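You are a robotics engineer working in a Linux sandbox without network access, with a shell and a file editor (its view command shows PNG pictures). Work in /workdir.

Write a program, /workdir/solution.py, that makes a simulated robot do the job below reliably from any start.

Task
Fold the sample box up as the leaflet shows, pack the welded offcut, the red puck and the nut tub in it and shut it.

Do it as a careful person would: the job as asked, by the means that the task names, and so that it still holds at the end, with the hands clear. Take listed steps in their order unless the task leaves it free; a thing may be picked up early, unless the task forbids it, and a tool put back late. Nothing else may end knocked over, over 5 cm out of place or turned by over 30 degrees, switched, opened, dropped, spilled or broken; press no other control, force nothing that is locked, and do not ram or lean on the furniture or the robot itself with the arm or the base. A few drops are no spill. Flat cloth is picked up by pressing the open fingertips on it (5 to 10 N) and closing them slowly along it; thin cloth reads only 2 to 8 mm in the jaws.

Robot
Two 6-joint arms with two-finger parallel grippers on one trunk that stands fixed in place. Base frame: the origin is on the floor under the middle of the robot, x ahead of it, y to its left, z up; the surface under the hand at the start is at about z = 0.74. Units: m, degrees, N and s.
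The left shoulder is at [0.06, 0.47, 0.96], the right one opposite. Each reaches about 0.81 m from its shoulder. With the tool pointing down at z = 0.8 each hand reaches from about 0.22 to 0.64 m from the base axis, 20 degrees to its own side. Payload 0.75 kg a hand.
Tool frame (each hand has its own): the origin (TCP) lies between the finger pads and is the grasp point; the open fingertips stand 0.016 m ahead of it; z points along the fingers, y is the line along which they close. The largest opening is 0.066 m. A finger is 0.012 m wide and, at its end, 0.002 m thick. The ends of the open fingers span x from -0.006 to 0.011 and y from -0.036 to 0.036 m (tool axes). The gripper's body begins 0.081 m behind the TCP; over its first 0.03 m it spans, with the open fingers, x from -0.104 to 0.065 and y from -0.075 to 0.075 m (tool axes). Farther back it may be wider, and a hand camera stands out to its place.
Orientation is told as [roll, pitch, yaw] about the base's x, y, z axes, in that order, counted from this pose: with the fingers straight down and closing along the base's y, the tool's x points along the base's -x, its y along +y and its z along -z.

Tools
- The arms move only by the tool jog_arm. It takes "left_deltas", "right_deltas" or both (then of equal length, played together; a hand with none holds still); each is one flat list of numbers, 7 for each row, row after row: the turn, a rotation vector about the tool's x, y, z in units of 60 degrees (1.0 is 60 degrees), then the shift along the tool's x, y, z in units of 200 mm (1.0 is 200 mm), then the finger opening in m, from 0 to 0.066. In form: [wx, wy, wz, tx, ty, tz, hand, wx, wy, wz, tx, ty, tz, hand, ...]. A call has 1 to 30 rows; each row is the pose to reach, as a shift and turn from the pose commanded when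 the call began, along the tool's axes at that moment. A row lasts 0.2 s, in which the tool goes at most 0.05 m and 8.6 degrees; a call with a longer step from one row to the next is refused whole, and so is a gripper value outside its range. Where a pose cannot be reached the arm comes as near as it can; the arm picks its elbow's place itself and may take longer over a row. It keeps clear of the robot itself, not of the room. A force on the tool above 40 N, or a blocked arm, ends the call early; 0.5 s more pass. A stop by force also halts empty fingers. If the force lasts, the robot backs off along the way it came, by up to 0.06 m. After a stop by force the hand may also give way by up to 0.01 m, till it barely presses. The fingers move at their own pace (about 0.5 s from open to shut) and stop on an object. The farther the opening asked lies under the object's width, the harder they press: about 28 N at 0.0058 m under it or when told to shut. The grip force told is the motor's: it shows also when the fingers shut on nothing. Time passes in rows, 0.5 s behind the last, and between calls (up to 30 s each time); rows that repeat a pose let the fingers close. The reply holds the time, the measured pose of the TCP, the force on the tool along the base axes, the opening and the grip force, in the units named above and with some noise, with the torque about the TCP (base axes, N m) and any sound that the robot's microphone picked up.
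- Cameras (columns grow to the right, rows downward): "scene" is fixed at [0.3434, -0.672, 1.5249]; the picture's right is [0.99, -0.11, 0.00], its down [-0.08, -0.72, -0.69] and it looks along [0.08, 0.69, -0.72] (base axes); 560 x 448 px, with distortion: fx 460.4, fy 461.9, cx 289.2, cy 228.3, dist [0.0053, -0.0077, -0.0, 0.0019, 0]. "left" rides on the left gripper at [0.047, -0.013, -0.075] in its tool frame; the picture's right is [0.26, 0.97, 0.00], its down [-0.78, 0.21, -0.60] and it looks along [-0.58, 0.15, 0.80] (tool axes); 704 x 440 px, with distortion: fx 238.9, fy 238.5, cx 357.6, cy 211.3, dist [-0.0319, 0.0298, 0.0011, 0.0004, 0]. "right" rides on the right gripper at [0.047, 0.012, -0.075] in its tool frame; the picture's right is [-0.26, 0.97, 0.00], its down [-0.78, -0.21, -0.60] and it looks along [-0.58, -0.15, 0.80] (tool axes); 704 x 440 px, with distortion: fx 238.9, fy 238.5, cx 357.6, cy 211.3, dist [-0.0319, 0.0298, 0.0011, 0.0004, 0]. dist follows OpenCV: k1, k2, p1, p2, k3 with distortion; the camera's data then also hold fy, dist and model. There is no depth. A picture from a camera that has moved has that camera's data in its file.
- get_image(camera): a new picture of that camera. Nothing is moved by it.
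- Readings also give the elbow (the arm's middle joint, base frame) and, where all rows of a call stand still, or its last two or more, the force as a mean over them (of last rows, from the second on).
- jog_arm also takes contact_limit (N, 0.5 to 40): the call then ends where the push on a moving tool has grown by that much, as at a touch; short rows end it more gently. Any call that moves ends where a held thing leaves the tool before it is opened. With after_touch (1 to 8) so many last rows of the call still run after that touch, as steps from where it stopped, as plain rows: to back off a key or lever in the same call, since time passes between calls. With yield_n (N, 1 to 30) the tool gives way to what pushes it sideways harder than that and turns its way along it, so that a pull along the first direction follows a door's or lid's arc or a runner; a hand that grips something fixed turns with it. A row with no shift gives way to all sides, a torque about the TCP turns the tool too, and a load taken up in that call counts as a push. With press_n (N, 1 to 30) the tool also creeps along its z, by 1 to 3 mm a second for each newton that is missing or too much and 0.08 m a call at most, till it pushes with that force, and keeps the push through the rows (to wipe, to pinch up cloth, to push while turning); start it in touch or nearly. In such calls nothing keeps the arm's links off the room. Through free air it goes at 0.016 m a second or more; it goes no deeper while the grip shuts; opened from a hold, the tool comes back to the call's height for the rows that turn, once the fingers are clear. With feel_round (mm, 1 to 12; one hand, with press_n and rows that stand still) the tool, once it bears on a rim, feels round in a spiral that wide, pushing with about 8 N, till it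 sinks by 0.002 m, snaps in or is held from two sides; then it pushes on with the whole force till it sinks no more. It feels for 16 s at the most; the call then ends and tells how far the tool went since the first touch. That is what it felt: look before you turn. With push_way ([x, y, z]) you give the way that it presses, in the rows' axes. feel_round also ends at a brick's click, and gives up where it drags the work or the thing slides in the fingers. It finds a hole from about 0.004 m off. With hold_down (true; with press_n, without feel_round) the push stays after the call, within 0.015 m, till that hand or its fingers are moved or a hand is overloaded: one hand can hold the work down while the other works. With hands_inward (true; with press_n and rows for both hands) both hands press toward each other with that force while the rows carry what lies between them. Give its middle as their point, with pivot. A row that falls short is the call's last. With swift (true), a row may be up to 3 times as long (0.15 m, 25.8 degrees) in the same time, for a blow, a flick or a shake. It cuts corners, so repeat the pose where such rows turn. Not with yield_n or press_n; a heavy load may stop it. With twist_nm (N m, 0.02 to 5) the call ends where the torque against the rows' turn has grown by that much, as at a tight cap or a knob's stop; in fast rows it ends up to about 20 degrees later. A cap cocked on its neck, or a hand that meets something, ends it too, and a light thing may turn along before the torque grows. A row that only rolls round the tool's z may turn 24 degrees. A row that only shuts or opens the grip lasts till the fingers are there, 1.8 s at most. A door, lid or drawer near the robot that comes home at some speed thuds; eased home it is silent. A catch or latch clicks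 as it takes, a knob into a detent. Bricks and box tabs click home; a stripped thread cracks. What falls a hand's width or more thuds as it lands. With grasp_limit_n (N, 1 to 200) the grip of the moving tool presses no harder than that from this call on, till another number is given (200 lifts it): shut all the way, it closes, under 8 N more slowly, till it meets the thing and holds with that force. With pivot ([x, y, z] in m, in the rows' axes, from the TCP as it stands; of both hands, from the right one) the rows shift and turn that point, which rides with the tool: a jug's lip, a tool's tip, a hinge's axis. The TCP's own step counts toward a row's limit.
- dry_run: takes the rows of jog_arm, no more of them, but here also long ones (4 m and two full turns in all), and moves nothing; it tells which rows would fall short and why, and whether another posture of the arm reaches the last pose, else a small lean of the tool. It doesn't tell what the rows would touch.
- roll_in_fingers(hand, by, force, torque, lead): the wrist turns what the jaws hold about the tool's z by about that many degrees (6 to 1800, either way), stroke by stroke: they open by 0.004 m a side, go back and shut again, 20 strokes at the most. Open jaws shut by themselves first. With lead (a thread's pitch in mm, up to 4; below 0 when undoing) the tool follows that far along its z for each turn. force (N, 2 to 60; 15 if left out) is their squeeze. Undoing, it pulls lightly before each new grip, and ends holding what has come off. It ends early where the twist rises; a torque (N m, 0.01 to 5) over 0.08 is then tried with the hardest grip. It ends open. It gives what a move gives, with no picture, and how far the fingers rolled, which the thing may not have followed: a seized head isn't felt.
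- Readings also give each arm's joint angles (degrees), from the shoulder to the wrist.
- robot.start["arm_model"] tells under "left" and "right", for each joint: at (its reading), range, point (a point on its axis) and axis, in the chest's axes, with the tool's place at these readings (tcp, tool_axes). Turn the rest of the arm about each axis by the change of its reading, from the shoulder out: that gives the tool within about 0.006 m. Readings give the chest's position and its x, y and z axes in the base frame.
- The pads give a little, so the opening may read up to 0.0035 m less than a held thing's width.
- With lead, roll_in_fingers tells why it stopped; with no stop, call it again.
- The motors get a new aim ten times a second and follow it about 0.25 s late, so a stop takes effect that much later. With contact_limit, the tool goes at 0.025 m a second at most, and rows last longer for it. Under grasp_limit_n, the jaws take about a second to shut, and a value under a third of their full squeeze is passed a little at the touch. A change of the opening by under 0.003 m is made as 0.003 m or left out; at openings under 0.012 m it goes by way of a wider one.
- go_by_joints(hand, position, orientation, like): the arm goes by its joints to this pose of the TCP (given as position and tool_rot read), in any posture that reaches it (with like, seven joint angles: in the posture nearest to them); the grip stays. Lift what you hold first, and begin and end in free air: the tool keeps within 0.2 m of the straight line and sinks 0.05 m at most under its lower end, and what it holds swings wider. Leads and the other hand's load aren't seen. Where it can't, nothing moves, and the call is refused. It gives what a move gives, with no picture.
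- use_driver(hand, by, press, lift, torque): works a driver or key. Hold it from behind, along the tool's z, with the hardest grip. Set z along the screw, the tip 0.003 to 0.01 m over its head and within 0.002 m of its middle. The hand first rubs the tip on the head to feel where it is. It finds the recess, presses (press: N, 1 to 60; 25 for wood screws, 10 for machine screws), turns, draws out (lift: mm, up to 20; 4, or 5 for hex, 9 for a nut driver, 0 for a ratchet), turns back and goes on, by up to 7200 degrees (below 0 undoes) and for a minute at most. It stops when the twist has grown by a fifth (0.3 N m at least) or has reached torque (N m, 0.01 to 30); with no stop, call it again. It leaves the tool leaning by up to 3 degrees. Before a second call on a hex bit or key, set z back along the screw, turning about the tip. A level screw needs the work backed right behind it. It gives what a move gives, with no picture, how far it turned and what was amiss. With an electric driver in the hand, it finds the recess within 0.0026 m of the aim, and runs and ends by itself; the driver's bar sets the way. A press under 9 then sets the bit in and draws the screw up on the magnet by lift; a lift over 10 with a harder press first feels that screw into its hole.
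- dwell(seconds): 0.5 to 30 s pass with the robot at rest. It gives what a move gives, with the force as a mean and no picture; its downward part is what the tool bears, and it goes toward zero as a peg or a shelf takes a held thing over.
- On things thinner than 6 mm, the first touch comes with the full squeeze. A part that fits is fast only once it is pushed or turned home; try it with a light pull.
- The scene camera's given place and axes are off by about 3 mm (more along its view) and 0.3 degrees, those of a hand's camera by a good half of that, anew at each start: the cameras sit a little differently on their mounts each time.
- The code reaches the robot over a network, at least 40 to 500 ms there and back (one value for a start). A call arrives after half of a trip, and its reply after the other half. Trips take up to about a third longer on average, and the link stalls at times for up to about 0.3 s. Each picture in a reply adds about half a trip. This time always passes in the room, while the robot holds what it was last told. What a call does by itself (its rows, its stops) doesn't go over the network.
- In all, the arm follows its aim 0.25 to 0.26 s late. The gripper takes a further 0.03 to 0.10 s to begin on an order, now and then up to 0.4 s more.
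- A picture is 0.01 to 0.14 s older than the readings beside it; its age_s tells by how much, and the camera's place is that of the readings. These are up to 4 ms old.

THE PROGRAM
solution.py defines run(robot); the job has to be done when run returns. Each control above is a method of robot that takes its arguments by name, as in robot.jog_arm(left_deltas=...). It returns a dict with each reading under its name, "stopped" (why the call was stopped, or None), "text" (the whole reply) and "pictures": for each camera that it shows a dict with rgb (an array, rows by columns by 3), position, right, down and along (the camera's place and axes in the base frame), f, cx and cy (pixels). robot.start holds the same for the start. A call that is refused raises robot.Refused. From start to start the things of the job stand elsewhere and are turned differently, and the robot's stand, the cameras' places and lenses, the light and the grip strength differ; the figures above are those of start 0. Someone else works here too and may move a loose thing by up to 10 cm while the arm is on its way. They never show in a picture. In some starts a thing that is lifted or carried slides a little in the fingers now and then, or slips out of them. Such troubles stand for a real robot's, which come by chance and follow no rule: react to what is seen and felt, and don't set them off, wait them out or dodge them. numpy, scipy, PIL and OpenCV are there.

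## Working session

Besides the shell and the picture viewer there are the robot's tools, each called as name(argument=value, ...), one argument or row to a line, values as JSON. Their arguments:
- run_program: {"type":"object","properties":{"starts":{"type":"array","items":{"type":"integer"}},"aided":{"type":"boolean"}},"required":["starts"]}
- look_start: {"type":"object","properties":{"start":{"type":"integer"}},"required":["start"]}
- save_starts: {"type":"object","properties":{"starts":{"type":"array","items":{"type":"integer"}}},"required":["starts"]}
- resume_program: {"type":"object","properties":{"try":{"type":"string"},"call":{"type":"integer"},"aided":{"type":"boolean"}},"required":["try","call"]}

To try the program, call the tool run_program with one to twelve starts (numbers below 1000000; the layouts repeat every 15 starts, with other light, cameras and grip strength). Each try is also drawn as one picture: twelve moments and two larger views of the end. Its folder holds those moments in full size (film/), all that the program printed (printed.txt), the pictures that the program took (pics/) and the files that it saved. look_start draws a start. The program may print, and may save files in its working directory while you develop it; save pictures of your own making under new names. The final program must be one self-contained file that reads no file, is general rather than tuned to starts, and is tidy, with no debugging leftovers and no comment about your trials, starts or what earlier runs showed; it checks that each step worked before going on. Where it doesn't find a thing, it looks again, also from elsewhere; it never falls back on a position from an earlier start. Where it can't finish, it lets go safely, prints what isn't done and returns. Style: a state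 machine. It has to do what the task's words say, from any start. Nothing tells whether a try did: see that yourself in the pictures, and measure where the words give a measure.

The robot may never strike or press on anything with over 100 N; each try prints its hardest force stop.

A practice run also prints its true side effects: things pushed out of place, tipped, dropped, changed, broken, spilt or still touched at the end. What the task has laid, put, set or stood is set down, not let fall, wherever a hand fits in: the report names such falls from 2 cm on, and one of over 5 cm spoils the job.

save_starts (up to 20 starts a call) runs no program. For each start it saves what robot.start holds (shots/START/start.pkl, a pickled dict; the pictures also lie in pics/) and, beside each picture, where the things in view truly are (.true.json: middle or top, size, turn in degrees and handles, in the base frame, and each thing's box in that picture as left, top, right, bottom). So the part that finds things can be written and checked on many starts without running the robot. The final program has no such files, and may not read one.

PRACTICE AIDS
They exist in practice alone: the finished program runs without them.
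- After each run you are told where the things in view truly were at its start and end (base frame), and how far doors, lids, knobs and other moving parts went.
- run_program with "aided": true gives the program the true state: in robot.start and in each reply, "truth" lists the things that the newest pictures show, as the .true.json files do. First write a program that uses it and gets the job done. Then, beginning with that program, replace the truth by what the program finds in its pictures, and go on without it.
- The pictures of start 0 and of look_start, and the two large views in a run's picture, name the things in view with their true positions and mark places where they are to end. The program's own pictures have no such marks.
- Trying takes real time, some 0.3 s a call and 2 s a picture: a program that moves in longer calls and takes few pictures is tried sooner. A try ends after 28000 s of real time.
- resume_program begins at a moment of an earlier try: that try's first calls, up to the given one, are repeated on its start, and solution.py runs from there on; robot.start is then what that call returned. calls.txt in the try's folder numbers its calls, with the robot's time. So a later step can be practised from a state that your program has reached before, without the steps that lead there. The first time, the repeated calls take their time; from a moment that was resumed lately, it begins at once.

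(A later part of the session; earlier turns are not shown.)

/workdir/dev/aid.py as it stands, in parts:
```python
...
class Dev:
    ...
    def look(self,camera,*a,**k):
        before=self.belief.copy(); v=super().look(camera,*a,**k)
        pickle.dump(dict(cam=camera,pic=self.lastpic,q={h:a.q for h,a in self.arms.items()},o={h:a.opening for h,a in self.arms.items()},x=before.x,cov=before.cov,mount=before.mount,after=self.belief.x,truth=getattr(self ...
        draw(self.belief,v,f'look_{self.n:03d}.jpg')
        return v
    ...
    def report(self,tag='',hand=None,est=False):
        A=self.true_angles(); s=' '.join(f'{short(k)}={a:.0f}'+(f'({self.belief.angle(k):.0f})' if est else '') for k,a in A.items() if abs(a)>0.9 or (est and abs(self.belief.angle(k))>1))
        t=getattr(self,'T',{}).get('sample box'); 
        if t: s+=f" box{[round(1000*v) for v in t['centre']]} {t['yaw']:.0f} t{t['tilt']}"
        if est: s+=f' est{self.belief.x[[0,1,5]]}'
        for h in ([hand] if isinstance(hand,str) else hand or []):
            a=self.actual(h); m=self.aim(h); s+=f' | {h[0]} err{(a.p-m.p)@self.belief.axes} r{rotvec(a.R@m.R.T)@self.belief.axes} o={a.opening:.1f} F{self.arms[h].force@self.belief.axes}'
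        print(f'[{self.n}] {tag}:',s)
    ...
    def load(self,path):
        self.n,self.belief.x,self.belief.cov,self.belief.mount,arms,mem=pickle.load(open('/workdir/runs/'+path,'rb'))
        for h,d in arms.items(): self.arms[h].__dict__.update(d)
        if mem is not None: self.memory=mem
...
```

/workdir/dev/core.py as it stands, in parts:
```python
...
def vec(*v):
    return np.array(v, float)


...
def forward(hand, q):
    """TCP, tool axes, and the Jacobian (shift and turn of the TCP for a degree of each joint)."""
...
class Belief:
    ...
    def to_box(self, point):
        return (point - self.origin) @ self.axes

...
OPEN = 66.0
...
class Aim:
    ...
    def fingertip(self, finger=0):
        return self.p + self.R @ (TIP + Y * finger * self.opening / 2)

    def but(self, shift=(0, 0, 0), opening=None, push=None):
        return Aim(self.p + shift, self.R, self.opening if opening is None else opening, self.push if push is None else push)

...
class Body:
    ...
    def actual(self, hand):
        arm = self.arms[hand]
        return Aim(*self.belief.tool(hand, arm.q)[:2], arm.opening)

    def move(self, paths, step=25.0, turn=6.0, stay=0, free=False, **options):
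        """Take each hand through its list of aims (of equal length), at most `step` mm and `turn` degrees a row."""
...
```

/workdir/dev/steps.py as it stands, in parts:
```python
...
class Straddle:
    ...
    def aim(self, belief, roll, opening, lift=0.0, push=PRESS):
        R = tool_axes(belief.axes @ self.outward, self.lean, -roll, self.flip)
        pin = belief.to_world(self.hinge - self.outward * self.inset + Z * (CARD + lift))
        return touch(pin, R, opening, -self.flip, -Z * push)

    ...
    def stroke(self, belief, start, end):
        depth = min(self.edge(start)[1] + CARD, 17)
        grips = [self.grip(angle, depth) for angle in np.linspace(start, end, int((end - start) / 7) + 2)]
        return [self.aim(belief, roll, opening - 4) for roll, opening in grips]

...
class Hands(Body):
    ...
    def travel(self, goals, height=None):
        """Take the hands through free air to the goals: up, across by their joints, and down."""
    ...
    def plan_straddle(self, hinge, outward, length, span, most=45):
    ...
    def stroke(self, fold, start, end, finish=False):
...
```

```bash
cd /workdir; cat dev/steps.py; cat dev/aid.py; cat solution.py; cat dev/lg.py dev/mont.py; ls runs | tail -5; ls pics start0 start0/pics
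```

```text
from core import *
import itertools

# ---------------------------------------------------------------- skills

PRESS = 19.0      # holds the card down whichever way the joints' friction acts
FOLD_LIMIT = 135.0


def other(hand):
    return 'left' if hand == 'right' else 'right'


def rest_angle(folded_to):
    """Where a crease comes to rest after being folded so far."""
    return max(0.0, 0.66 * folded_to - 13)


def parked(hand):
    side = np.sign(SHOULDER[hand][1])
    return Aim([330, side * 330, 980], rot(Z * -side * 30) @ FINGERS_DOWN, OPEN)


class Straddle:
    """Folding a flap up with one hand: one finger pins the panel that the flap is hinged to, and the
    other takes the flap's edge along by friction while the hand rolls about the pinning fingertip."""

    def __init__(self, hand, hinge, outward, length, lean, flip):
        self.hand, self.hinge, self.outward, self.length, self.lean, self.flip = hand, hinge, outward, length, lean, flip
        self.inset = min(61.5 - length, 25)

    def aim(self, belief, roll, opening, lift=0.0, push=PRESS):
        R = tool_axes(belief.axes @ self.outward, self.lean, -roll, self.flip)
        pin = belief.to_world(self.hinge - self.outward * self.inset + Z * (CARD + lift))
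        return touch(pin, R, opening, -self.flip, -Z * push)

    def edge(self, angle):
        """The flap's lower outer corner, from the pinning fingertip: outward and up."""
        return vec(self.inset + self.length * cos(angle) + 1.5 * sin(angle), self.length * sin(angle) - 1.5 - 1.5 * cos(angle))

    def grip(self, angle, depth):
        """Roll and opening that have the edge so far up the outer finger."""
        edge = self.edge(angle)
        roll = min(atan2(edge[1], edge[0]) - np.degrees(np.arcsin(min(1, depth / np.linalg.norm(edge)))), 45)
        return roll, edge @ [cos(roll), sin(roll)] - 0.1 * (edge @ [-sin(roll), cos(roll)])

    def stroke(self, belief, start, end):
        depth = min(self.edge(start)[1] + CARD, 17)
        grips = [self.grip(angle, depth) for angle in np.linspace(start, end, int((end - start) / 7) + 2)]
        return [self.aim(belief, roll, opening - 4) for roll, opening in grips]

    def outline(self, belief, most):
        return [self.aim(belief, -3, OPEN, 45), self.aim(belief, -3, OPEN), self.aim(belief, most / 2, 50), self.aim(belief, most, 20)]


class Hands(Body):
    """What the hands can do with the box."""

    def __init__(self, robot):
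        super().__init__(robot)
        self.surroundings = np.zeros((0, 4))

    def box_points(self, angles=None):
        placed = place_panels({**self.belief.angles, **(angles or {})}, self.belief.origin, self.belief.axes)
        points = np.array([placed[NAMES[k]][0] @ p + placed[NAMES[k]][1] for k, p in zip(EDGE_PANEL[::3], EDGE_POINT[::3])])
        return np.c_[points, np.full(len(points), CARD / 2)]

    def room(self, hand, aims, obstacles=None):
        obstacles = np.r_[self.surroundings, self.box_points() if obstacles is None else obstacles]
        return min(freedom(hand, aim, obstacles) for aim in aims)

    def travel(self, goals, height=None):
        """Take the hands through free air to the goals: up, across by their joints, and down."""
        height = height or self.box_points()[:, 2].max() + 35
        paths = {}
        for hand, goal in goals.items():
            start = self.aim(hand).but(push=np.zeros(3))
            ends = [within_reach(hand, aim.but(Z * max(0, height - min(aim.fingertip(1)[2], aim.fingertip(-1)[2])))) for aim in (start, goal)]
            a, b = (inverse(hand, aim.p, aim.R) for aim in ends)
            paths[hand] = [ends[0]]
            for share in np.linspace(0, 1, 7)[1:]:
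                R = forward(hand, a + (b - a) * share)[1]
                paths[hand].append(within_reach(hand, Aim(ends[0].p + (ends[1].p - ends[0].p) * share, R, goal.opening)))
            paths[hand].append(goal)
        self.move(paths, step=40, turn=8, stay=1, free=True, grasp_limit_n=200)

    def park(self, *hands):
        goals = {hand: parked(hand) for hand in hands if np.linalg.norm(self.aim(hand).p - parked(hand).p) > 20}
        if goals:
            self.travel(goals)

    def let_up(self, hand, lift=0.0):
        """Take a press off, and the fingers up by `lift`."""
        eased = self.aim(hand).but(push=np.zeros(3))
        self.move({hand: [eased, within_reach(hand, eased.but(Z * lift))]}, step=15, free=lift > 10, stay=1)

    def plan_straddle(self, hinge, outward, length, span, most=45):
        along = np.cross(Z, outward)
        obstacles = self.box_points()
        options = []
        for hand, shift, lean, flip in itertools.product(HANDS, (-span, 0, span), (0, -10, 10, -18, 18, -25, 25), (1, -1)):
            fold = Straddle(hand, hinge + along * shift, outward, length, lean, flip)
            room = self.room(hand, fold.outline(self.belief, most), obstacles)
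            options.append((min(room, 30) - 0.6 * abs(lean) - 0.1 * abs(shift), room, fold))
        _, room, fold = max((o for o in options if o[1] > 0), key=lambda o: o[0], default=(0, 0, None))
        return fold

    def pin(self, fold):
        hand, belief = fold.hand, self.belief
        self.park(other(hand))
        self.travel({hand: fold.aim(belief, -3, OPEN, 45, 0)})
        self.look(hand)
        self.move({hand: [fold.aim(belief, -3, OPEN, 8, 0)]}, step=15, stay=1, free=True)
        self.look(hand)
        self.move({hand: [fold.aim(belief, -3, OPEN, 0, 0), fold.aim(belief, -3, OPEN)]}, step=4, stay=1)
        belief.loosen(1, 0.5)
        self.look(hand)

    def stroke(self, fold, start, end, finish=False):
        hand, belief = fold.hand, self.belief
        path = fold.stroke(belief, start, end)
        self.move({hand: path[:1]}, turn=4, step=5, stay=3, grasp_limit_n=12)
        self.report('gripped', hand)
        if finish:
            path += [fold.aim(belief, 45, 3).but(belief.axes @ fold.outward * fold.inset * 0.5)]
        self.move({hand: path}, turn=4, step=5, stay=2)
        self.report('stroke', hand)
        roll = fold.grip(end, 0)[0]
        back = max(-3, fold.grip(rest_angle(end), 17)[0])
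        self.move({hand: [fold.aim(belief, min(roll, 40), OPEN), fold.aim(belief, back, OPEN)]}, turn=4, step=5, stay=1)


def within_reach(hand, aim):
    """The aim, drawn toward the shoulder if it lies too far from it."""
    excess = stretch(hand, aim.p, aim.R) - 592
    return aim.but(unit(SHOULDER[hand] - (aim.p - WRIST_TO_TCP * aim.R[:, 2])) * excess) if excess > 0 else aim
import os,pickle,re,sys
from core import *
import core
np.set_printoptions(precision=1,suppress=True,linewidth=220)
KNOWN=set(['stopped','text','time','chest position','chest axes','truth','pictures','arm_model','taken','stops so far'])
TRUE={'front':'front wall','top':'wall top','inner':'inner wall','back':'back wall','lid':'lid','flap':'lid flap'}
for s,n in ((1,'right'),(-1,'left')):
    TRUE['side',s]=n+' side'; TRUE['front ear',s]=n+' front ear'; TRUE['back ear',s]=n+' back ear'; TRUE['wing',s]=n+' lid wing'
def short(k): return k if isinstance(k,str) else ''.join(w[0] for w in k[0].split()).upper()+'+-'[k[1]<0]
def draw(belief,view,path,scale=1):
    im=cv2.resize(view.rgb.astype(np.uint8)[...,::-1].copy(),None,fx=scale,fy=scale,interpolation=cv2.INTER_CUBIC)
    idx,px,n,_,oc=belief.edges(view,np.zeros((6,STATE_SIZE)))
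    for i,p,o in zip(idx,px,oc):
        cv2.circle(im,tuple(int(v) for v in np.round(((p+.5)*scale-.5)*4)),3,((255,0,0) if o else (0,255,255)) if i in view.fitting else (0,0,255),-1,cv2.LINE_AA,2)
    cv2.imwrite(path,im)
class Dev:
    """mixin: logging, truth, saved shots, resume"""
    def call(self,control,**kw):
        r=super().call(control,**kw); self.n=getattr(self,'n',0)+1; self.last=r
        if r.get('truth'): self.T={t['name'].replace('sample box ',''):t for t in r['truth']}
        ex={k:v for k,v in r.items() if k not in KNOWN and not k.startswith(('left_','right_')) and 'joints allow' not in k}
        if ex or r.get('stopped'): print('   !!',self.n,r.get('stopped'),ex)
        if 'left_force' in r:
            with open('log.pkl','ab') as f: pickle.dump((self.n,control,{h:(a.q,a.sent.copy(),a.way.copy(),a.push,a.force,np.array(r[h+'_wrist_torque']),a.opening,r[h+'_grasp_force'],a.resting) for h,a in self.arms.items()},self.true_angles()),f)
        return r
    def picture(self,camera):
        p=super().picture(camera); self.lastpic=p; return p
    def look(self,camera,*a,**k):
        before=self.belief.copy(); v=super().look(camera,*a,**k)
        pickle.dump(dict(cam=camera,pic=self.lastpic,q={h:a.q for h,a in self.arms.items()},o={h:a.opening for h,a in self.arms.items()},x=before.x,cov=before.cov,mount=before.mount,after=self.belief.x,truth=getattr(self,'T',None)),open(f'look_{self.n:03d}.pkl','wb'))
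        draw(self.belief,v,f'look_{self.n:03d}.jpg')
        return v
    def true_angles(self): return {k:self.T[v]['now'] for k,v in TRUE.items() if v in getattr(self,'T',{})}
    def report(self,tag='',hand=None,est=False):
        A=self.true_angles(); s=' '.join(f'{short(k)}={a:.0f}'+(f'({self.belief.angle(k):.0f})' if est else '') for k,a in A.items() if abs(a)>0.9 or (est and abs(self.belief.angle(k))>1))
        t=getattr(self,'T',{}).get('sample box'); 
        if t: s+=f" box{[round(1000*v) for v in t['centre']]} {t['yaw']:.0f} t{t['tilt']}"
        if est: s+=f' est{self.belief.x[[0,1,5]]}'
        for h in ([hand] if isinstance(hand,str) else hand or []):
            a=self.actual(h); m=self.aim(h); s+=f' | {h[0]} err{(a.p-m.p)@self.belief.axes} r{rotvec(a.R@m.R.T)@self.belief.axes} o={a.opening:.1f} F{self.arms[h].force@self.belief.axes}'
        print(f'[{self.n}] {tag}:',s)
    def seed(self):
        self.n=0; st=self.robot.start; self.T={t['name'].replace('sample box ',''):t for t in st['truth']}
        k=int(re.search(r'start(\d+)',os.getcwd()).group(1))%15
        self.belief.reset([0,1,5],np.load('/workdir/dev/true_start_pose.npy')[k],[3,3,1])
        for h in HANDS: self.belief.mount[h]=calibrate_mount(h,st['pictures'][h],66)
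    def save(self):
        pickle.dump((self.n,self.belief.x,self.belief.cov,self.belief.mount,{h:dict(a.__dict__) for h,a in self.arms.items()},getattr(self,'memory',None)),open(f'state_{self.n:03d}.pkl','wb')); print('   saved',self.n)
    def load(self,path):
        self.n,self.belief.x,self.belief.cov,self.belief.mount,arms,mem=pickle.load(open('/workdir/runs/'+path,'rb'))
        for h,d in arms.items(): self.arms[h].__dict__.update(d)
        if mem is not None: self.memory=mem
class DevBody(Dev,Body): pass
def down(heading,lean=0,spin=0): return rot(Z*heading)@rot(-Y*lean)@FINGERS_DOWN@rot(Z*spin)
import sys; sys.path.insert(0,'/workdir/dev')
from aid import *
from steps import *
class D(Dev,Hands): pass
def run(robot):
    try: job(robot)
    except Trouble as e: print('TROUBLE',e)
def job(robot):
    b=D(robot); b.seed(); B=b.belief
    b.park('left','right'); b.look('scene')
    near=-1 if B.axes[0,0]>0 else 1
    for s in (near,-near):
        f=b.plan_straddle(vec(84*s,0,0),X*s,37,25); print(f.__dict__)
        b.pin(f); b.report('pinned',f.hand,True); n=('side',s)
        for end in (38,68,135):
            b.stroke(f,B.angle(n),end,end==135); B.loosen(2,1); B.expect(n,rest_angle(end),6); b.look(f.hand); b.report('rest',f.hand,True)
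        b.let_up(f.hand,60); b.save()
import sys,pickle; sys.path.insert(0,'/workdir/dev')
from core import *
np.set_printoptions(precision=2,suppress=True,linewidth=220)
def load(run):
    f=open(f'/workdir/runs/{run}/log.pkl','rb'); o=[]
    while True:
        try: o.append(pickle.load(f))
        except EOFError: return o
if __name__=='__main__':
    h=sys.argv[2]
    for n,c,d,A in load(sys.argv[1]):
        q,sent,way,push,F,T,o,g,rest=d[h]; J=forward(h,q)[2]; tau=(J[:3].T@F/np.radians(1)+J[3:].T@T*1000); sag,band=servo_lag(q)
        print(n,c[:3],'q-sent-sag',(q-sent-sag)[:5],'tau/K',(tau/JOINT_STIFFNESS)[:5],'way',way[:3].round(0),'q-rest',(q-rest)[:3],push[2],g)
import sys,cv2,numpy as np
out=sys.argv[1]; cols=int(sys.argv[2]); sc=float(sys.argv[3]); fs=sys.argv[4:]
ims=[]
for f in fs:
    im=cv2.imread(f); im=cv2.resize(im,None,fx=sc,fy=sc,interpolation=cv2.INTER_AREA if sc<1 else cv2.INTER_CUBIC)
    cv2.putText(im,f.split('/')[-1][:-4],(5,16),0,0.5,(0,255,255),1); ims.append(im)
H=max(i.shape[0] for i in ims);W=max(i.shape[1] for i in ims)
ims=[cv2.copyMakeBorder(i,0,H-i.shape[0],0,W-i.shape[1],0) for i in ims]
while len(ims)%cols: ims.append(ims[0]*0)
cv2.imwrite(out,np.vstack([np.hstack(ims[i:i+cols]) for i in range(0,len(ims),cols)]))
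016_start13
017_start13
018_start13
019_start13
020_start13
pics:

start0:
pics

start0/pics:
000_left.json
000_left.png
000_right.json
000_right.png
000_scene.json
000_scene.png
```

View /workdir/start0/pics/000_scene.png

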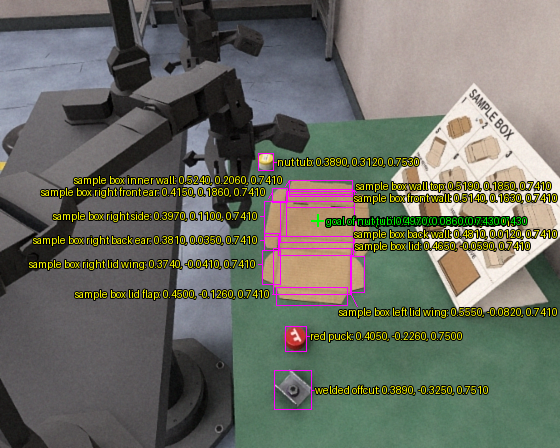

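run_program(
  starts=[13],
  aided=true,
)

```text
start 13: the program ran to its end; ended at 54 s after 32 calls; force stops 0; side effects: labbox is still touched; picture: runs/021_start13/film.png
truly, at the start (base frame, m): sample box middle [0.418, -0.005, 0.741], turned -11.0 degrees; welded offcut middle [0.452, -0.307, 0.751], turned 140.0 degrees; sample box inside top [0.418, -0.003, 0.743], turned -11.0 degrees; red puck middle [0.405, -0.23, 0.75], turned -86.0 degrees; nut tub middle [0.454, 0.294, 0.753], turned -41.0 degrees; sample box left back ear middle [0.333, 0.091, 0.741], turned to 0.0 degrees (shut 90.0, open 0.0); sample box left lid wing middle [0.357, 0.163, 0.741], turned to 0.0 degrees (shut 90.0, open 0.0); sample box left side middle [0.317, 0.015, 0.741], turned to 0.0 degrees (shut 90.0, open 0.0); sample box back wall middle [0.433, 0.071, 0.741], turned to -0.0 degrees (shut 90.0, open 0.0); sample box inner wall middle [0.394, -0.124, 0.741], turned to 0.0 degrees (shut 90.0, open 0.0); sample box lid middle [0.447, 0.142, 0.741], turned to -0.0 degrees (shut 90.0, open 0.0); sample box wall top middle [0.398, -0.103, 0.741], turned to -0.0 degrees (shut 90.0, open 0.0); sample box front wall middle [0.402, -0.081, 0.741], turned to -0.0 degrees (shut 90.0, open 0.0); sample box lid flap middle [0.461, 0.209, 0.741], turned to 0.0 degrees (shut 90.0, open 0.0); sample box left front ear middle [0.302, -0.062, 0.741], turned to 0.0 degrees (shut 90.0, open 0.0); sample box right front ear middle [0.503, -0.102, 0.741], turned to -0.0 degrees (shut 90.0, open 0.0)
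truly, at the end (base frame, m): sample box middle [0.416, -0.006, 0.741], turned -12.0 degrees; welded offcut middle [0.452, -0.307, 0.751], turned 140.0 degrees; sample box inside top [0.416, -0.004, 0.743], turned -12.0 degrees; red puck middle [0.405, -0.23, 0.75], turned -86.0 degrees; nut tub middle [0.454, 0.294, 0.753], turned -41.0 degrees; sample box right side middle [0.516, -0.028, 0.742], turned to 0.2 degrees (shut 90.0, open 0.0); sample box right front ear middle [0.499, -0.104, 0.742], turned to 0.0 degrees (shut 90.0, open 0.0); sample box front wall middle [0.399, -0.082, 0.742], turned to 0.0 degrees (shut 90.0, open 0.0); sample box right back ear middle [0.532, 0.048, 0.742], turned to 0.0 degrees (shut 90.0, open 0.0); sample box wall top middle [0.395, -0.104, 0.742], turned to -0.0 degrees (shut 90.0, open 0.0); sample box inner wall middle [0.39, -0.125, 0.742], turned to -0.0 degrees (shut 90.0, open 0.0); sample box back wall middle [0.432, 0.07, 0.741], turned to -0.0 degrees (shut 90.0, open 0.0); sample box left side middle [0.328, 0.013, 0.759], turned to 73.9 degrees (shut 90.0, open 0.0); sample box left front ear middle [0.312, -0.064, 0.759], turned to -0.1 degrees (shut 90.0, open 0.0); sample box right lid wing middle [0.538, 0.124, 0.742], turned to 0.0 degrees (shut 90.0, open 0.0); sample box lid middle [0.447, 0.141, 0.742], turned to 0.0 degrees (shut 90.0, open 0.0)
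truly, parts that move: sample box left back ear turns from 90 (shut) to 0 (open) degrees: 0 at the start, -15.6 to 0 on the way, -0.1 at the end; sample box left lid wing turns from 90 (shut) to 0 (open) degrees: 0 at the start, 0 to 0 on the way, 0 at the end; sample box left side turns from 90 (shut) to 0 (open) degrees: 0 at the start, 0 to 143.4 on the way, 73.9 at the end; sample box back wall turns from 90 (shut) to 0 (open) degrees: -0 at the start, -0 to -0 on the way, -0 at the end; sample box inner wall turns from 90 (shut) to 0 (open) degrees: 0 at the start, 0 to 0 on the way, -0 at the end; sample box lid turns from 90 (shut) to 0 (open) degrees: -0 at the start, -0 to -0 on the way, 0 at the end; sample box wall top turns from 90 (shut) to 0 (open) degrees: -0 at the start, -0 to -0 on the way, -0 at the end; sample box front wall turns from 90 (shut) to 0 (open) degrees: -0 at the start, -0 to -0 on the way, 0 at the end
{'hand': 'right', 'hinge': array([-84., -25.,   0.]), 'outward': array([-1., -0., -0.]), 'length': 37, 'lean': 25, 'flip': -1, 'inset': 24.5}
[8] pinned:  box[418, -5, 741] -11 t0 est[416.8  -3.2 -11.3] | r err[-1.1 -3.  -1. ] r[-0.8  0.5  0.9] o=66.0 F[ 0.5  1.2 11.2]
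[9] gripped:  box[417, -5, 741] -11 t0 | r err[-2.9 -3.7 -1.2] r[-1.1  0.4  1.3] o=60.4 F[ 1.  -2.5 13.5]
[10] stroke: S-=36 box[417, -5, 741] -11 t0 | r err[-2.5 -3.7 -0.8] r[-0.2 -0.4  1.4] o=56.6 F[ -6.6 -12.8  20.2]
[12] rest: S-=13(12) box[417, -5, 741] -11 t0 est[416.6  -3.4 -11.3] | r err[-1.4 -3.3 -1.2] r[-1.4  0.7  1.1] o=66.0 F[ 3.3  4.4 15.5]
[13] gripped: S-=13 box[417, -6, 741] -11 t0 | r err[-3.5 -3.6 -1.2] r[-1.3  0.6  1.4] o=58.9 F[-1.7 -5.7 14.6]
[14] stroke: S-=64 box[417, -5, 741] -11 t0 | r err[-5.  -3.5 -0.8] r[-0.2 -0.9  2.1] o=47.2 F[ -9.7 -18.7  25. ]
[16] rest: S-=30(30) box[417, -5, 741] -12 t0 est[416.5  -3.2 -11.5] | r err[-4.5 -2.5 -0.8] r[-1.   0.9  1.2] o=65.6 F[ 1.7  3.2 17.9]
[17] gripped: S-=30 box[417, -5, 741] -12 t0 | r err[-4.8 -3.6 -1.1] r[-1.2  0.6  1.8] o=51.4 F[-2.9 -5.9 16.3]
[18] stroke: S-=143 FE-=-16 BE-=-16 box[417, -5, 741] -12 t0 | r err[0.8 0.3 2.6] r[-0.1 -0.7  0.5] o=4.2 F[-0.  -6.9 24.9]
[20] rest: S-=74(74) box[417, -5, 741] -12 t0 est[416.7  -3.5 -11.7] | r err[-6.   5.4 -1.3] r[ 0.7 -0.6  2.1] o=65.0 F[ 2.7 12.5 10. ]
   saved 21
{'hand': 'right', 'hinge': array([ 84., -25.,   0.]), 'outward': array([1., 0., 0.]), 'length': 37, 'lean': -25, 'flip': 1, 'inset': 24.5}
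[27] pinned: S-=74(74) box[417, -5, 742] -12 t0 est[415.5  -4.1 -11.6] | r err[0.4 0.2 1.3] r[ 0.  -0.5  1.4] o=66.0 F[-3.8 -5.2 11.3]
[28] gripped: S-=74 box[417, -5, 742] -12 t0 | r err[ 3.5 -0.5  0.7] r[-0.  -0.2  0.7] o=58.6 F[ 4.   4.6 10.2]
[29] stroke: S-=74 box[417, -6, 741] -12 t0 | r err[ 2.6 -2.2 -1. ] r[-0.7  1.6 -1.9] o=54.0 F[11.5 15.7 11.2]
[31] rest: S+=0(2) S-=74(75) box[416, -6, 742] -12 t0 est[413.9  -4.5 -11.9] | r err[ 0.5 -4.2  1.5] r[-0.8  0.3  0.4] o=65.2 F[ -9.9 -14.7  19.2]
[32] gripped: S-=74 box[416, -6, 741] -12 t0 | r err[ 8.9 -3.5  0.7] r[ 0.1 -0.3  0.4] o=58.8 F[15.4 15.4  8.3]
TROUBLE the right hand cannot reach [481. -55. 770.]
```

View /workdir/runs/021_start13/film.png

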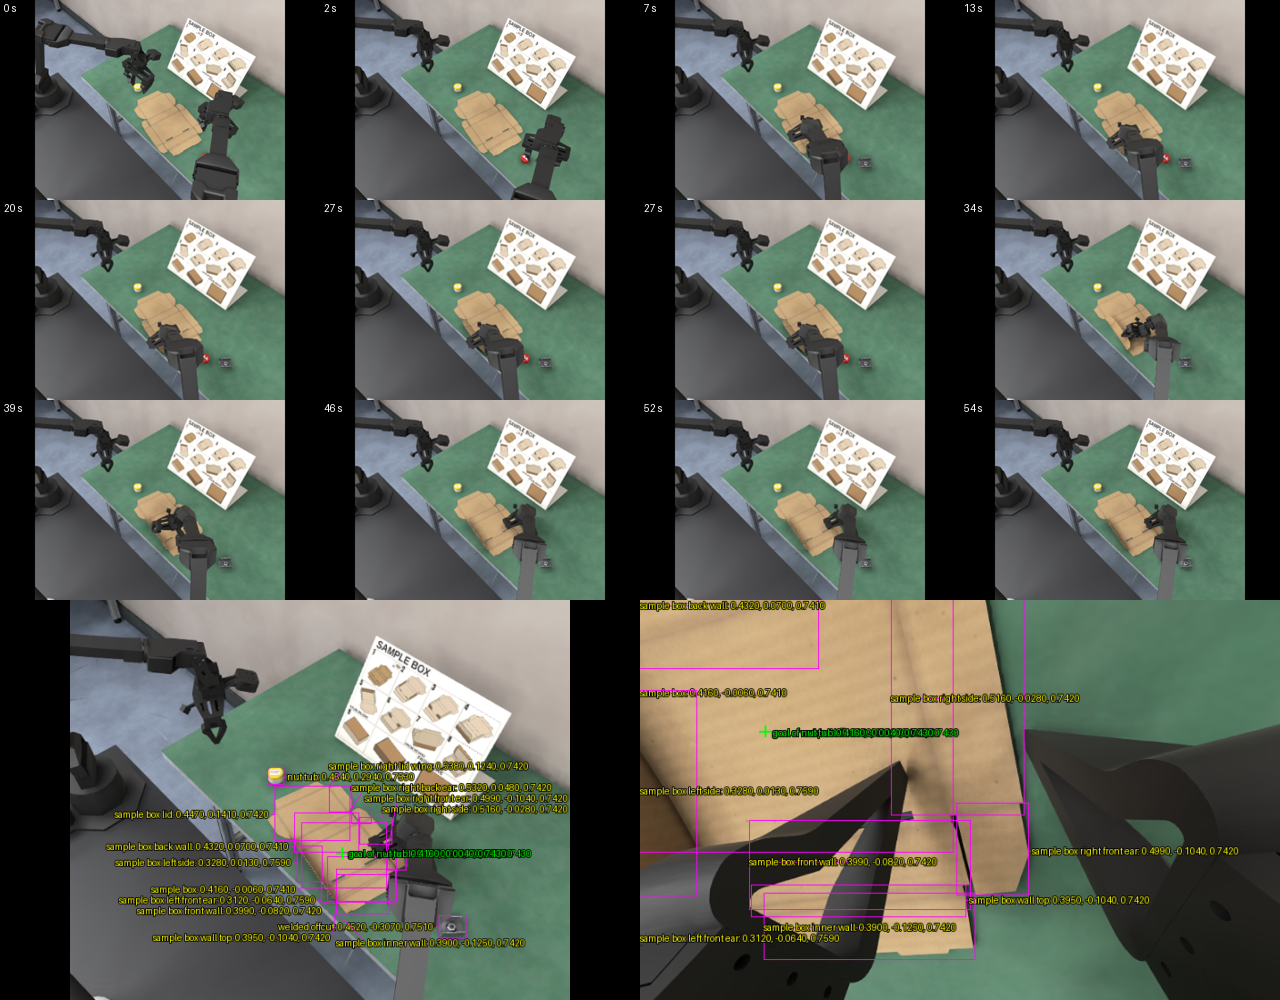

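```bash
cd /workdir; ls runs/021_start13; python3 dev/mont.py v/a.png 2 1 runs/021_start13/look_008.jpg runs/021_start13/look_024.jpg runs/021_start13/look_027.jpg runs/021_start13/look_031.jpg 2>&1 | tail -1; python3 dev/lg.py 021_start13 right
```

```text
calls.txt
film
film.png
log.pkl
look_002.jpg
look_002.pkl
look_004.jpg
look_004.pkl
look_006.jpg
look_006.pkl
look_008.jpg
look_008.pkl
look_012.jpg
look_012.pkl
look_016.jpg
look_016.pkl
look_020.jpg
look_020.pkl
look_023.jpg
look_023.pkl
look_025.jpg
look_025.pkl
look_027.jpg
look_027.pkl
look_031.jpg
look_031.pkl
pics
printed.txt
solution.py
state_021.pkl

1 jog q-sent-sag [-0.02  0.68 -0.34 -0.02 -0.01] tau/K [ 0.03 -0.02 -0.55 -0.1  -2.81] way [-1. -1.  1.] q-rest [-0.1   0.16  0.21] 0.0 0.1
3 jog q-sent-sag [-0.22 -0.62  0.28  0.33  0.4 ] tau/K [ 0.71 -0.04  0.65 -0.17  2.85] way [ 1.  1. -1.] q-rest [-0.14  0.24 -0.27] 0.0 0.0
5 jog q-sent-sag [ 0.   -0.93 -0.32 -1.75  0.07] tau/K [ 0.32 -0.47 -0.41 -0.01 -0.76] way [1. 1. 1.] q-rest [ 0.08 -0.07  0.23] 0.0 0.0
7 jog q-sent-sag [-0.27 -2.06 -1.16  1.05 -0.91] tau/K [-0.05 -1.34 -0.85 -0.01 -2.23] way [1. 1. 1.] q-rest [-0.27 -0.02 -0.03] -19.0 0.0
9 jog q-sent-sag [-0.04 -2.13 -1.09  0.26 -0.66] tau/K [-1.29 -1.45 -0.73 -0.02 -1.9 ] way [-1.  1. -1.] q-rest [-0.04 -0.08  0.03] -19.0 9.7
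10 jog q-sent-sag [ 0.05 -2.3  -0.39  0.55  0.45] tau/K [ 1.13 -1.61 -0.06  0.04  2.91] way [-1.  1. -1.] q-rest [ 0.05 -0.28  0.64] -19.0 8.2
11 jog q-sent-sag [-0.24 -1.95 -1.59  0.19 -0.05] tau/K [-1.14 -1.83 -1.3   0.08 -2.93] way [ 1. -1.  1.] q-rest [-0.24  0.1  -0.46] -19.0 0.1
13 jog q-sent-sag [-0.02 -2.1  -1.24  0.25 -0.33] tau/K [-0.32 -1.4  -0.46  0.03 -0.87] way [-1.  0. -1.] q-rest [-0.02 -0.05 -0.12] -19.0 8.7
14 jog q-sent-sag [ 0.46 -2.44 -0.27  0.14  1.2 ] tau/K [ 1.88 -1.8   0.22  0.12  6.11] way [-1.  1. -1.] q-rest [ 0.46 -0.44  0.7 ] -19.0 5.6
15 jog q-sent-sag [ 0.02 -2.03 -1.34  0.67 -0.06] tau/K [-0.66 -2.03 -1.32  0.22 -2.71] way [ 1. -1.  1.] q-rest [ 0.02  0.01 -0.22] -19.0 0.0
17 jog q-sent-sag [ 0.05 -2.14 -1.1   0.56 -0.22] tau/K [ 0.38 -1.55 -0.5   0.08 -0.6 ] way [-1.  1. -1.] q-rest [ 0.05 -0.08  0.02] -19.0 1.1
18 jog q-sent-sag [ 0.13 -2.36 -1.14  0.71  2.26] tau/K [-1.48 -2.31 -0.73  1.5   4.21] way [ 1. -1.  1.] q-rest [ 0.13 -0.37 -0.27] -19.0 13.2
19 jog q-sent-sag [ 0.85 -1.4  -1.92  1.05  0.66] tau/K [ 0.92 -1.56 -1.47  1.45 -2.09] way [ 1. -1.  1.] q-rest [ 0.85  0.61 -0.9 ] -19.0 0.1
21 jog q-sent-sag [ 0.13  0.99  0.08 -0.04  0.12] tau/K [-0.09  0.79  0.44 -0.36 -0.36] way [ 1. -1. -1.] q-rest [ 0.21  0.04 -0.47] 0.0 0.1
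22 jog q-sent-sag [-0.27 -1.02  0.49  0.23 -0.36] tau/K [ 0.45 -0.42 -0.07  0.02  0.89] way [-1.  1.  1.] q-rest [-0.35  0.09  1.04] 0.0 0.0
24 jog q-sent-sag [ 0.1  -0.98 -0.56 -0.55  0.66] tau/K [ 0.38 -0.15  0.39 -0.22  2.69] way [-1.  1.  1.] q-rest [ 0.02  0.13 -0.01] 0.0 0.1
26 jog q-sent-sag [-0.04 -2.33 -1.6   0.58 -0.78] tau/K [ 0.07 -1.24 -0.43  0.18  0.11] way [-1.  1.  1.] q-rest [-0.04  0.03 -0.35] -19.0 0.0
28 jog q-sent-sag [-0.32 -2.01 -2.12  0.48 -0.56] tau/K [-0.42 -1.51 -1.08  0.56 -2.24] way [ 1. -1.  1.] q-rest [-0.32  0.34 -0.87] -19.0 4.3
29 jog q-sent-sag [-0.34 -1.92 -2.66  0.58 -0.53] tau/K [-0.88 -2.08 -2.14  0.12 -5.96] way [ 1. -1.  1.] q-rest [-0.34  0.44 -1.34] -19.0 0.0
30 jog q-sent-sag [-0.3  -2.63 -1.24  0.1  -0.06] tau/K [-0.46 -1.72 -0.17 -0.12  2.42] way [-1.  1. -1.] q-rest [-0.3  -0.28  0.01] -19.0 0.1
32 jog q-sent-sag [-0.95 -1.88 -2.34  0.59 -0.46] tau/K [-2.42 -1.9  -1.99  0.47 -6.11] way [ 1. -1.  1.] q-rest [-0.95  0.46 -1.1 ] -19.0 0.1
```

```bash
cd /workdir; cat > solution.py <<'EOF'
import sys; sys.path.insert(0,'/workdir/dev')
from aid import *
from steps import *
class D(Dev,Hands): pass
def run(robot):
    try: job(robot)
    except Trouble as e: print('TROUBLE',e)
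def job(robot):
    b=D(robot); b.load('021_start13/state_021.pkl'); B=b.belief
    s=1; n=('side',s)
    f=b.plan_straddle(vec(84*s,0,0),X*s,37,25); h=f.hand
    b.travel({h: f.aim(B,-3,OPEN,45,0)}); b.look(h)
    b.move({h:[f.aim(B,-3,OPEN,8,0)]},step=15,stay=1,free=True); b.look(h)
    b.move({h:[f.aim(B,-3,OPEN,0,0)]},step=4,stay=1); b.report('touch',h)
    def way(): return [float(v) for v in forward(h,b.arms[h].sent)[1].T@-Z]
    r=b.move({h:[f.aim(B,-3,OPEN,0,0)]},stay=8,press_n=12,push_way=way()); b.report('press',h); print(r['text'])
    r=b.move({h:[f.aim(B,-3,OPEN,0,0)]},stay=4); b.report('still',h)
    r=b.move({h:[f.aim(B,-3,OPEN,0,0)]},stay=8,press_n=12,push_way=way()); b.report('press',h)
    r=b.move({h:[f.aim(B,-3,55,0,0)]},stay=4,press_n=12,push_way=way(),grasp_limit_n=12); b.report('grip',h)
    path=[a.but(push=np.zeros(3),opening=a.opening-3) for a in f.stroke(B,0,38)]
    r=b.move({h:path},turn=4,step=5,stay=2,press_n=12,push_way=way()); b.report('stroke',h); print(r['text'])
    r=b.move({h:[path[-1].but(opening=66)]},stay=2,press_n=12,push_way=way()); b.report('open',h)
    r=b.move({h:[f.aim(B,-3,OPEN,0,0)]},turn=4,step=5,stay=2,press_n=12,push_way=way()); b.report('back',h)
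    r=b.move({h:[f.aim(B,-3,OPEN,50,0)]},step=10,stay=2); b.report('up',h)
EOF
```

```text
(no output)
```

resume_program(
  try="021_start13",
  call=21,
  aided=true,
)

```text
start 13: the program ran to its end; ended at 61 s after 13 calls; force stops 0; side effects: none; picture: runs/022_start13/film.png
truly, at the start (base frame, m): sample box middle [0.418, -0.005, 0.741], turned -11.0 degrees; welded offcut middle [0.452, -0.307, 0.751], turned 140.0 degrees; sample box inside top [0.418, -0.003, 0.743], turned -11.0 degrees; red puck middle [0.405, -0.23, 0.75], turned -86.0 degrees; nut tub middle [0.454, 0.294, 0.753], turned -41.0 degrees; sample box left back ear middle [0.333, 0.091, 0.741], turned to 0.0 degrees (shut 90.0, open 0.0); sample box left lid wing middle [0.357, 0.163, 0.741], turned to 0.0 degrees (shut 90.0, open 0.0); sample box left side middle [0.317, 0.015, 0.741], turned to 0.0 degrees (shut 90.0, open 0.0); sample box back wall middle [0.433, 0.071, 0.741], turned to -0.0 degrees (shut 90.0, open 0.0); sample box inner wall middle [0.394, -0.124, 0.741], turned to 0.0 degrees (shut 90.0, open 0.0); sample box lid middle [0.447, 0.142, 0.741], turned to -0.0 degrees (shut 90.0, open 0.0); sample box wall top middle [0.398, -0.103, 0.741], turned to -0.0 degrees (shut 90.0, open 0.0); sample box front wall middle [0.402, -0.081, 0.741], turned to -0.0 degrees (shut 90.0, open 0.0); sample box lid flap middle [0.461, 0.209, 0.741], turned to 0.0 degrees (shut 90.0, open 0.0); sample box left front ear middle [0.302, -0.062, 0.741], turned to 0.0 degrees (shut 90.0, open 0.0); sample box right front ear middle [0.503, -0.102, 0.741], turned to -0.0 degrees (shut 90.0, open 0.0)
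truly, at the end (base frame, m): sample box middle [0.419, 0.0, 0.742], turned -12.0 degrees; welded offcut middle [0.452, -0.307, 0.751], turned 140.0 degrees; sample box inside top [0.419, 0.002, 0.743], turned -12.0 degrees; red puck middle [0.405, -0.23, 0.75], turned -86.0 degrees; nut tub middle [0.454, 0.294, 0.753], turned -41.0 degrees; sample box right side middle [0.52, -0.02, 0.742], turned to 0.0 degrees (shut 90.0, open 0.0); sample box right front ear middle [0.504, -0.097, 0.742], turned to 0.0 degrees (shut 90.0, open 0.0); sample box front wall middle [0.403, -0.076, 0.742], turned to 0.0 degrees (shut 90.0, open 0.0); sample box right back ear middle [0.535, 0.055, 0.742], turned to 0.0 degrees (shut 90.0, open 0.0); sample box wall top middle [0.399, -0.097, 0.742], turned to -0.0 degrees (shut 90.0, open 0.0); sample box inner wall middle [0.395, -0.118, 0.742], turned to -0.0 degrees (shut 90.0, open 0.0); sample box back wall middle [0.435, 0.076, 0.741], turned to -0.0 degrees (shut 90.0, open 0.0); sample box left side middle [0.332, 0.018, 0.759], turned to 73.8 degrees (shut 90.0, open 0.0); sample box right lid wing middle [0.541, 0.131, 0.742], turned to 0.0 degrees (shut 90.0, open 0.0); sample box left front ear middle [0.316, -0.059, 0.759], turned to -0.1 degrees (shut 90.0, open 0.0); sample box lid middle [0.449, 0.148, 0.742], turned to 0.0 degrees (shut 90.0, open 0.0)
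truly, parts that move: sample box left back ear turns from 90 (shut) to 0 (open) degrees: 0 at the start, -15.6 to 0 on the way, -0.1 at the end; sample box left lid wing turns from 90 (shut) to 0 (open) degrees: 0 at the start, 0 to 0 on the way, 0 at the end; sample box left side turns from 90 (shut) to 0 (open) degrees: 0 at the start, 0 to 143.4 on the way, 73.8 at the end; sample box back wall turns from 90 (shut) to 0 (open) degrees: -0 at the start, -0 to -0 on the way, -0 at the end; sample box inner wall turns from 90 (shut) to 0 (open) degrees: 0 at the start, 0 to 0 on the way, -0 at the end; sample box lid turns from 90 (shut) to 0 (open) degrees: -0 at the start, -0 to -0 on the way, 0 at the end; sample box wall top turns from 90 (shut) to 0 (open) degrees: -0 at the start, -0 to -0 on the way, -0 at the end; sample box front wall turns from 90 (shut) to 0 (open) degrees: -0 at the start, -0 to -0 on the way, 0 at the end
 -0.4] o=64.9 F[-10.7 -14.3  14.2]
time: 47.2
left_position: [0.3282, 0.3326, 0.979]
left_tool_rot: [0.3, 0.1, -29.9]
left_force: [1.3, -0.5, -0.8]
left_mean force: [1.9, -1.21, -0.55]
left_wrist_torque: [0.0, 0.02, 0.02]
left_opening: 0.066
left_grasp_force: 0.1
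left_joint angles: [27.4, -8.5, 0.0, 115.3, -0.4, 73.3, -2.5]
left_elbow: [0.073, 0.4631, 1.2659]
right_position: [0.4997, -0.0528, 0.7543]
right_tool_rot: [0.3, 24.6, -99.0]
right_force: [-13.4, -11.8, 14.2]
right_mean force: [-17.02, -14.89, 14.63]
right_wrist_torque: [-0.38, -0.07, -0.12]
right_opening: 0.0649
right_grasp_force: 0.0
right_joint angles: [38.2, 55.1, 0.0, 64.2, 23.5, 44.3, 122.7]
right_elbow: [0.28, -0.2969, 1.083]
right joints allow a turn about the tool's z of: [50.0, -290.0]
chest position: [-0.0004, -0.0003, 0.9599]
chest axes: [[1.0, 0.0, 0.0004], [0.0, 1.0, 0.0001], [-0.0004, -0.0001, 1.0]]
[28] still: S-=74 box[417, -5, 742] -12 t0 | r err[2.4 1.4 1.5] r[ 0.3  0.3 -0.4] o=64.9 F[-10.1 -14.4  14.1]
[29] press: S-=74 box[417, -5, 742] -12 t0 | r err[2.7 1.7 1.5] r[ 0.3  0.2 -0.4] o=64.8 F[-12.8 -16.2  14. ]
[30] grip: S-=74 box[415, -3, 742] -12 t0 | r err[4.  6.8 2. ] r[ 1.7 -1.2  0.3] o=54.6 F[-1.4 -3.1  4.5]
[31] stroke: S-=74 box[420, 0, 741] -11 t0 | r err[ 7.4 11.5 -0.9] r[ 2.8 -1.7  0.2] o=49.9 F[ 0.4 -1.  17.1]
time: 55.4
left_position: [0.3282, 0.3326, 0.9792]
left_tool_rot: [0.3, 0.1, -29.9]
left_force: [1.4, -1.3, -0.6]
left_mean force: [1.29, -0.48, -0.42]
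left_wrist_torque: [-0.03, 0.02, 0.04]
left_opening: 0.066
left_grasp_force: 0.0
left_joint angles: [27.4, -8.6, 0.0, 115.3, -0.4, 73.3, -2.5]
left_elbow: [0.073, 0.4631, 1.2659]
right_position: [0.4911, -0.0353, 0.7677]
right_tool_rot: [27.8, 24.8, -86.0]
right_force: [0.2, -1.1, 17.1]
right_mean force: [-1.25, -2.09, 17.06]
right_wrist_torque: [-0.25, 0.84, 0.12]
right_opening: 0.0499
right_grasp_force: 0.2
right_joint angles: [45.9, 47.6, 0.0, 81.8, -8.1, 14.2, 145.3]
right_elbow: [0.242, -0.2822, 1.118]
right joints allow a turn about the tool's z of: [30.0, -320.0]
chest position: [-0.0005, -0.0003, 0.9599]
chest axes: [[1.0, 0.0, 0.0005], [0.0, 1.0, 0.0002], [-0.0005, -0.0002, 1.0]]
[32] open: S-=74 box[419, 1, 741] -11 t0 | r err[13.5 10.4  2. ] r[ 3.4 -2.1 -1.2] o=65.0 F[-1.6 -4.2 16.4]
[33] back: S-=74 box[419, 1, 741] -11 t0 | r err[ 9.3 11.7  0.9] r[ 2.  -0.7 -0.3] o=65.8 F[-11.7 -12.9  15.5]
[34] up: S-=74 box[419, 0, 742] -12 t0 | r err[  5.7   5.9 -10.1] r[ 0.6 -0.6  0.6] o=65.9 F[10.  13.  -7.4]
```

```bash
cd /workdir; python3 dev/mont.py v/a.png 2 1 runs/021_start13/look_008.jpg runs/021_start13/look_025.jpg runs/021_start13/look_027.jpg runs/021_start13/look_031.jpg; head -c 1500 runs/022_start13/printed.txt | head -4; grep '^\[' runs/022_start13/printed.txt | head -3
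```

```text
[26] touch: S-=74 box[417, -5, 742] -12 t0 | r err[0.7 0.3 1.6] r[-0.   0.3 -0.1] o=65.8 F[-11.9 -15.1   7.8]
[27] press: S-=74 box[417, -5, 742] -12 t0 | r err[2.3 1.3 1.5] r[ 0.3  0.3 -0.4] o=64.9 F[-10.7 -14.3  14.2]
time: 47.2
left_position: [0.3282, 0.3326, 0.979]
[26] touch: S-=74 box[417, -5, 742] -12 t0 | r err[0.7 0.3 1.6] r[-0.   0.3 -0.1] o=65.8 F[-11.9 -15.1   7.8]
[27] press: S-=74 box[417, -5, 742] -12 t0 | r err[2.3 1.3 1.5] r[ 0.3  0.3 -0.4] o=64.9 F[-10.7 -14.3  14.2]
[28] still: S-=74 box[417, -5, 742] -12 t0 | r err[2.4 1.4 1.5] r[ 0.3  0.3 -0.4] o=64.9 F[-10.1 -14.4  14.1]
```

View /workdir/v/a.png

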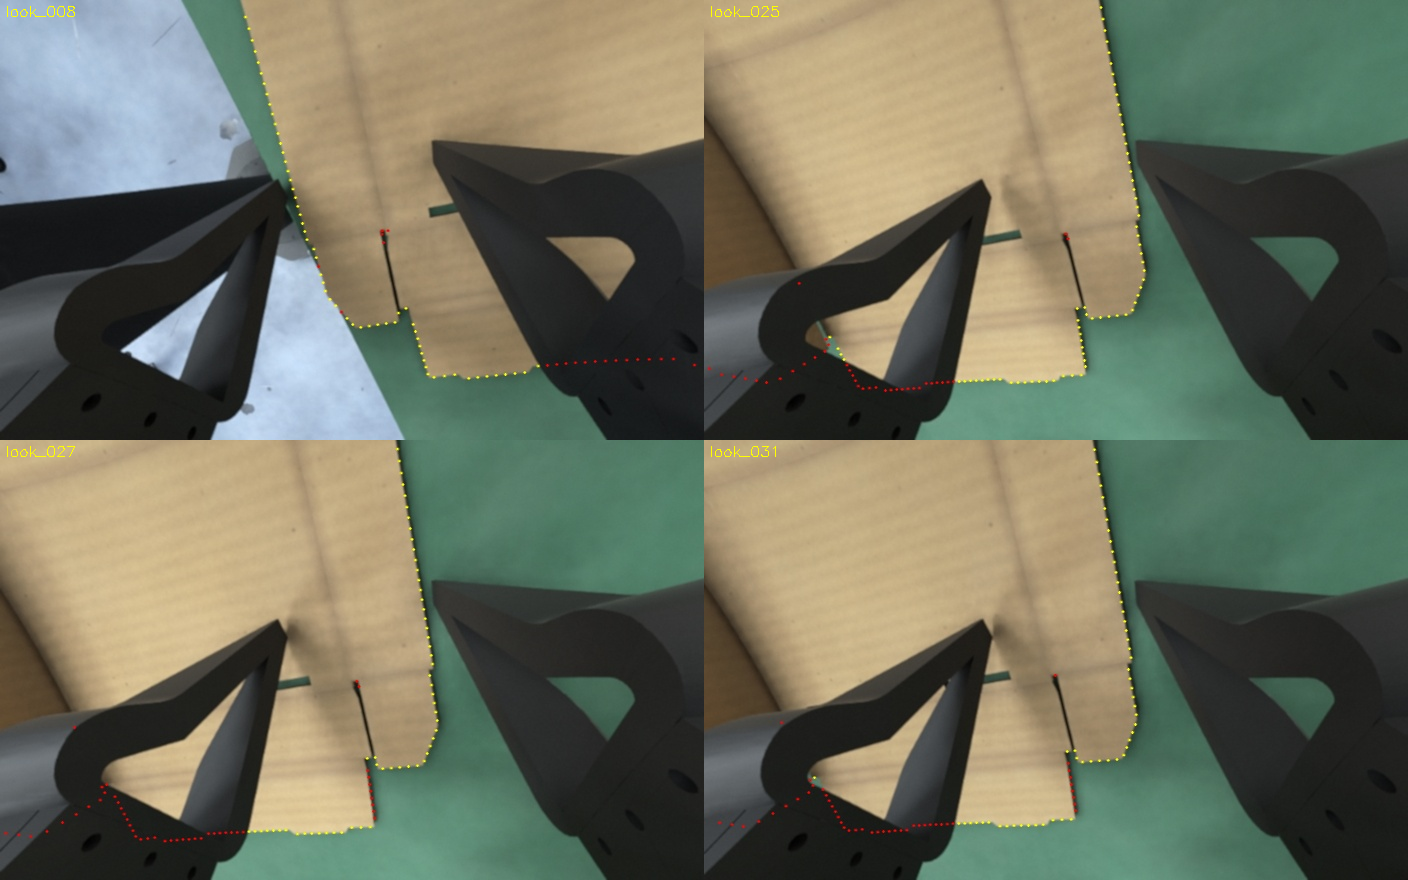

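```bash
cd /workdir; cat > solution.py <<'EOF'
import sys; sys.path.insert(0,'/workdir/dev')
from aid import *
from steps import *
class D(Dev,Hands): pass
def run(robot):
    try: job(robot)
    except Trouble as e: print('TROUBLE',e)
    print(' '*3000)
def job(robot):
    b=D(robot); b.load('021_start13/state_021.pkl'); B=b.belief
    s=1; n=('side',s)
    f=b.plan_straddle(vec(84*s,0,0),X*s,37,25); h=f.hand
    b.travel({h: f.aim(B,-3,OPEN,45,0)}); b.look(h)
    def tips(tag):
        a=b.actual(h); o=[]
        for fi in (-f.flip,f.flip):
            c=np.array([(x,y*fi,0) for x in (-4.8,4.8) for y in (0,2.6)])@a.R.T+a.fingertip(fi)
            o.append(B.to_box(c)[:,2].min())
        print(b.n,tag,'A %.2f B %.2f'%tuple(o),'boxz',b.T['sample box']['centre'][2],'F',b.arms[h].force,'o',a.opening,'est z',B.x[2:5].round(2))
    for roll,lift in ((2,0),(-8,6)):
        b.move({h:[f.aim(B,roll,OPEN,8+lift,0)]},step=15,stay=1,free=True); b.look(h); tips('hover')
        for push in (0,8,14,20,26):
            b.move({h:[f.aim(B,roll,OPEN,lift,push)]},step=4,stay=1); tips(f'push {push}')
        b.look(h); tips('looked')
        b.move({h:[f.aim(B,roll,OPEN,lift,0),f.aim(B,roll,OPEN,25,0)]},step=15,stay=1,free=True)
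EOF
```

```text
(no output)
```

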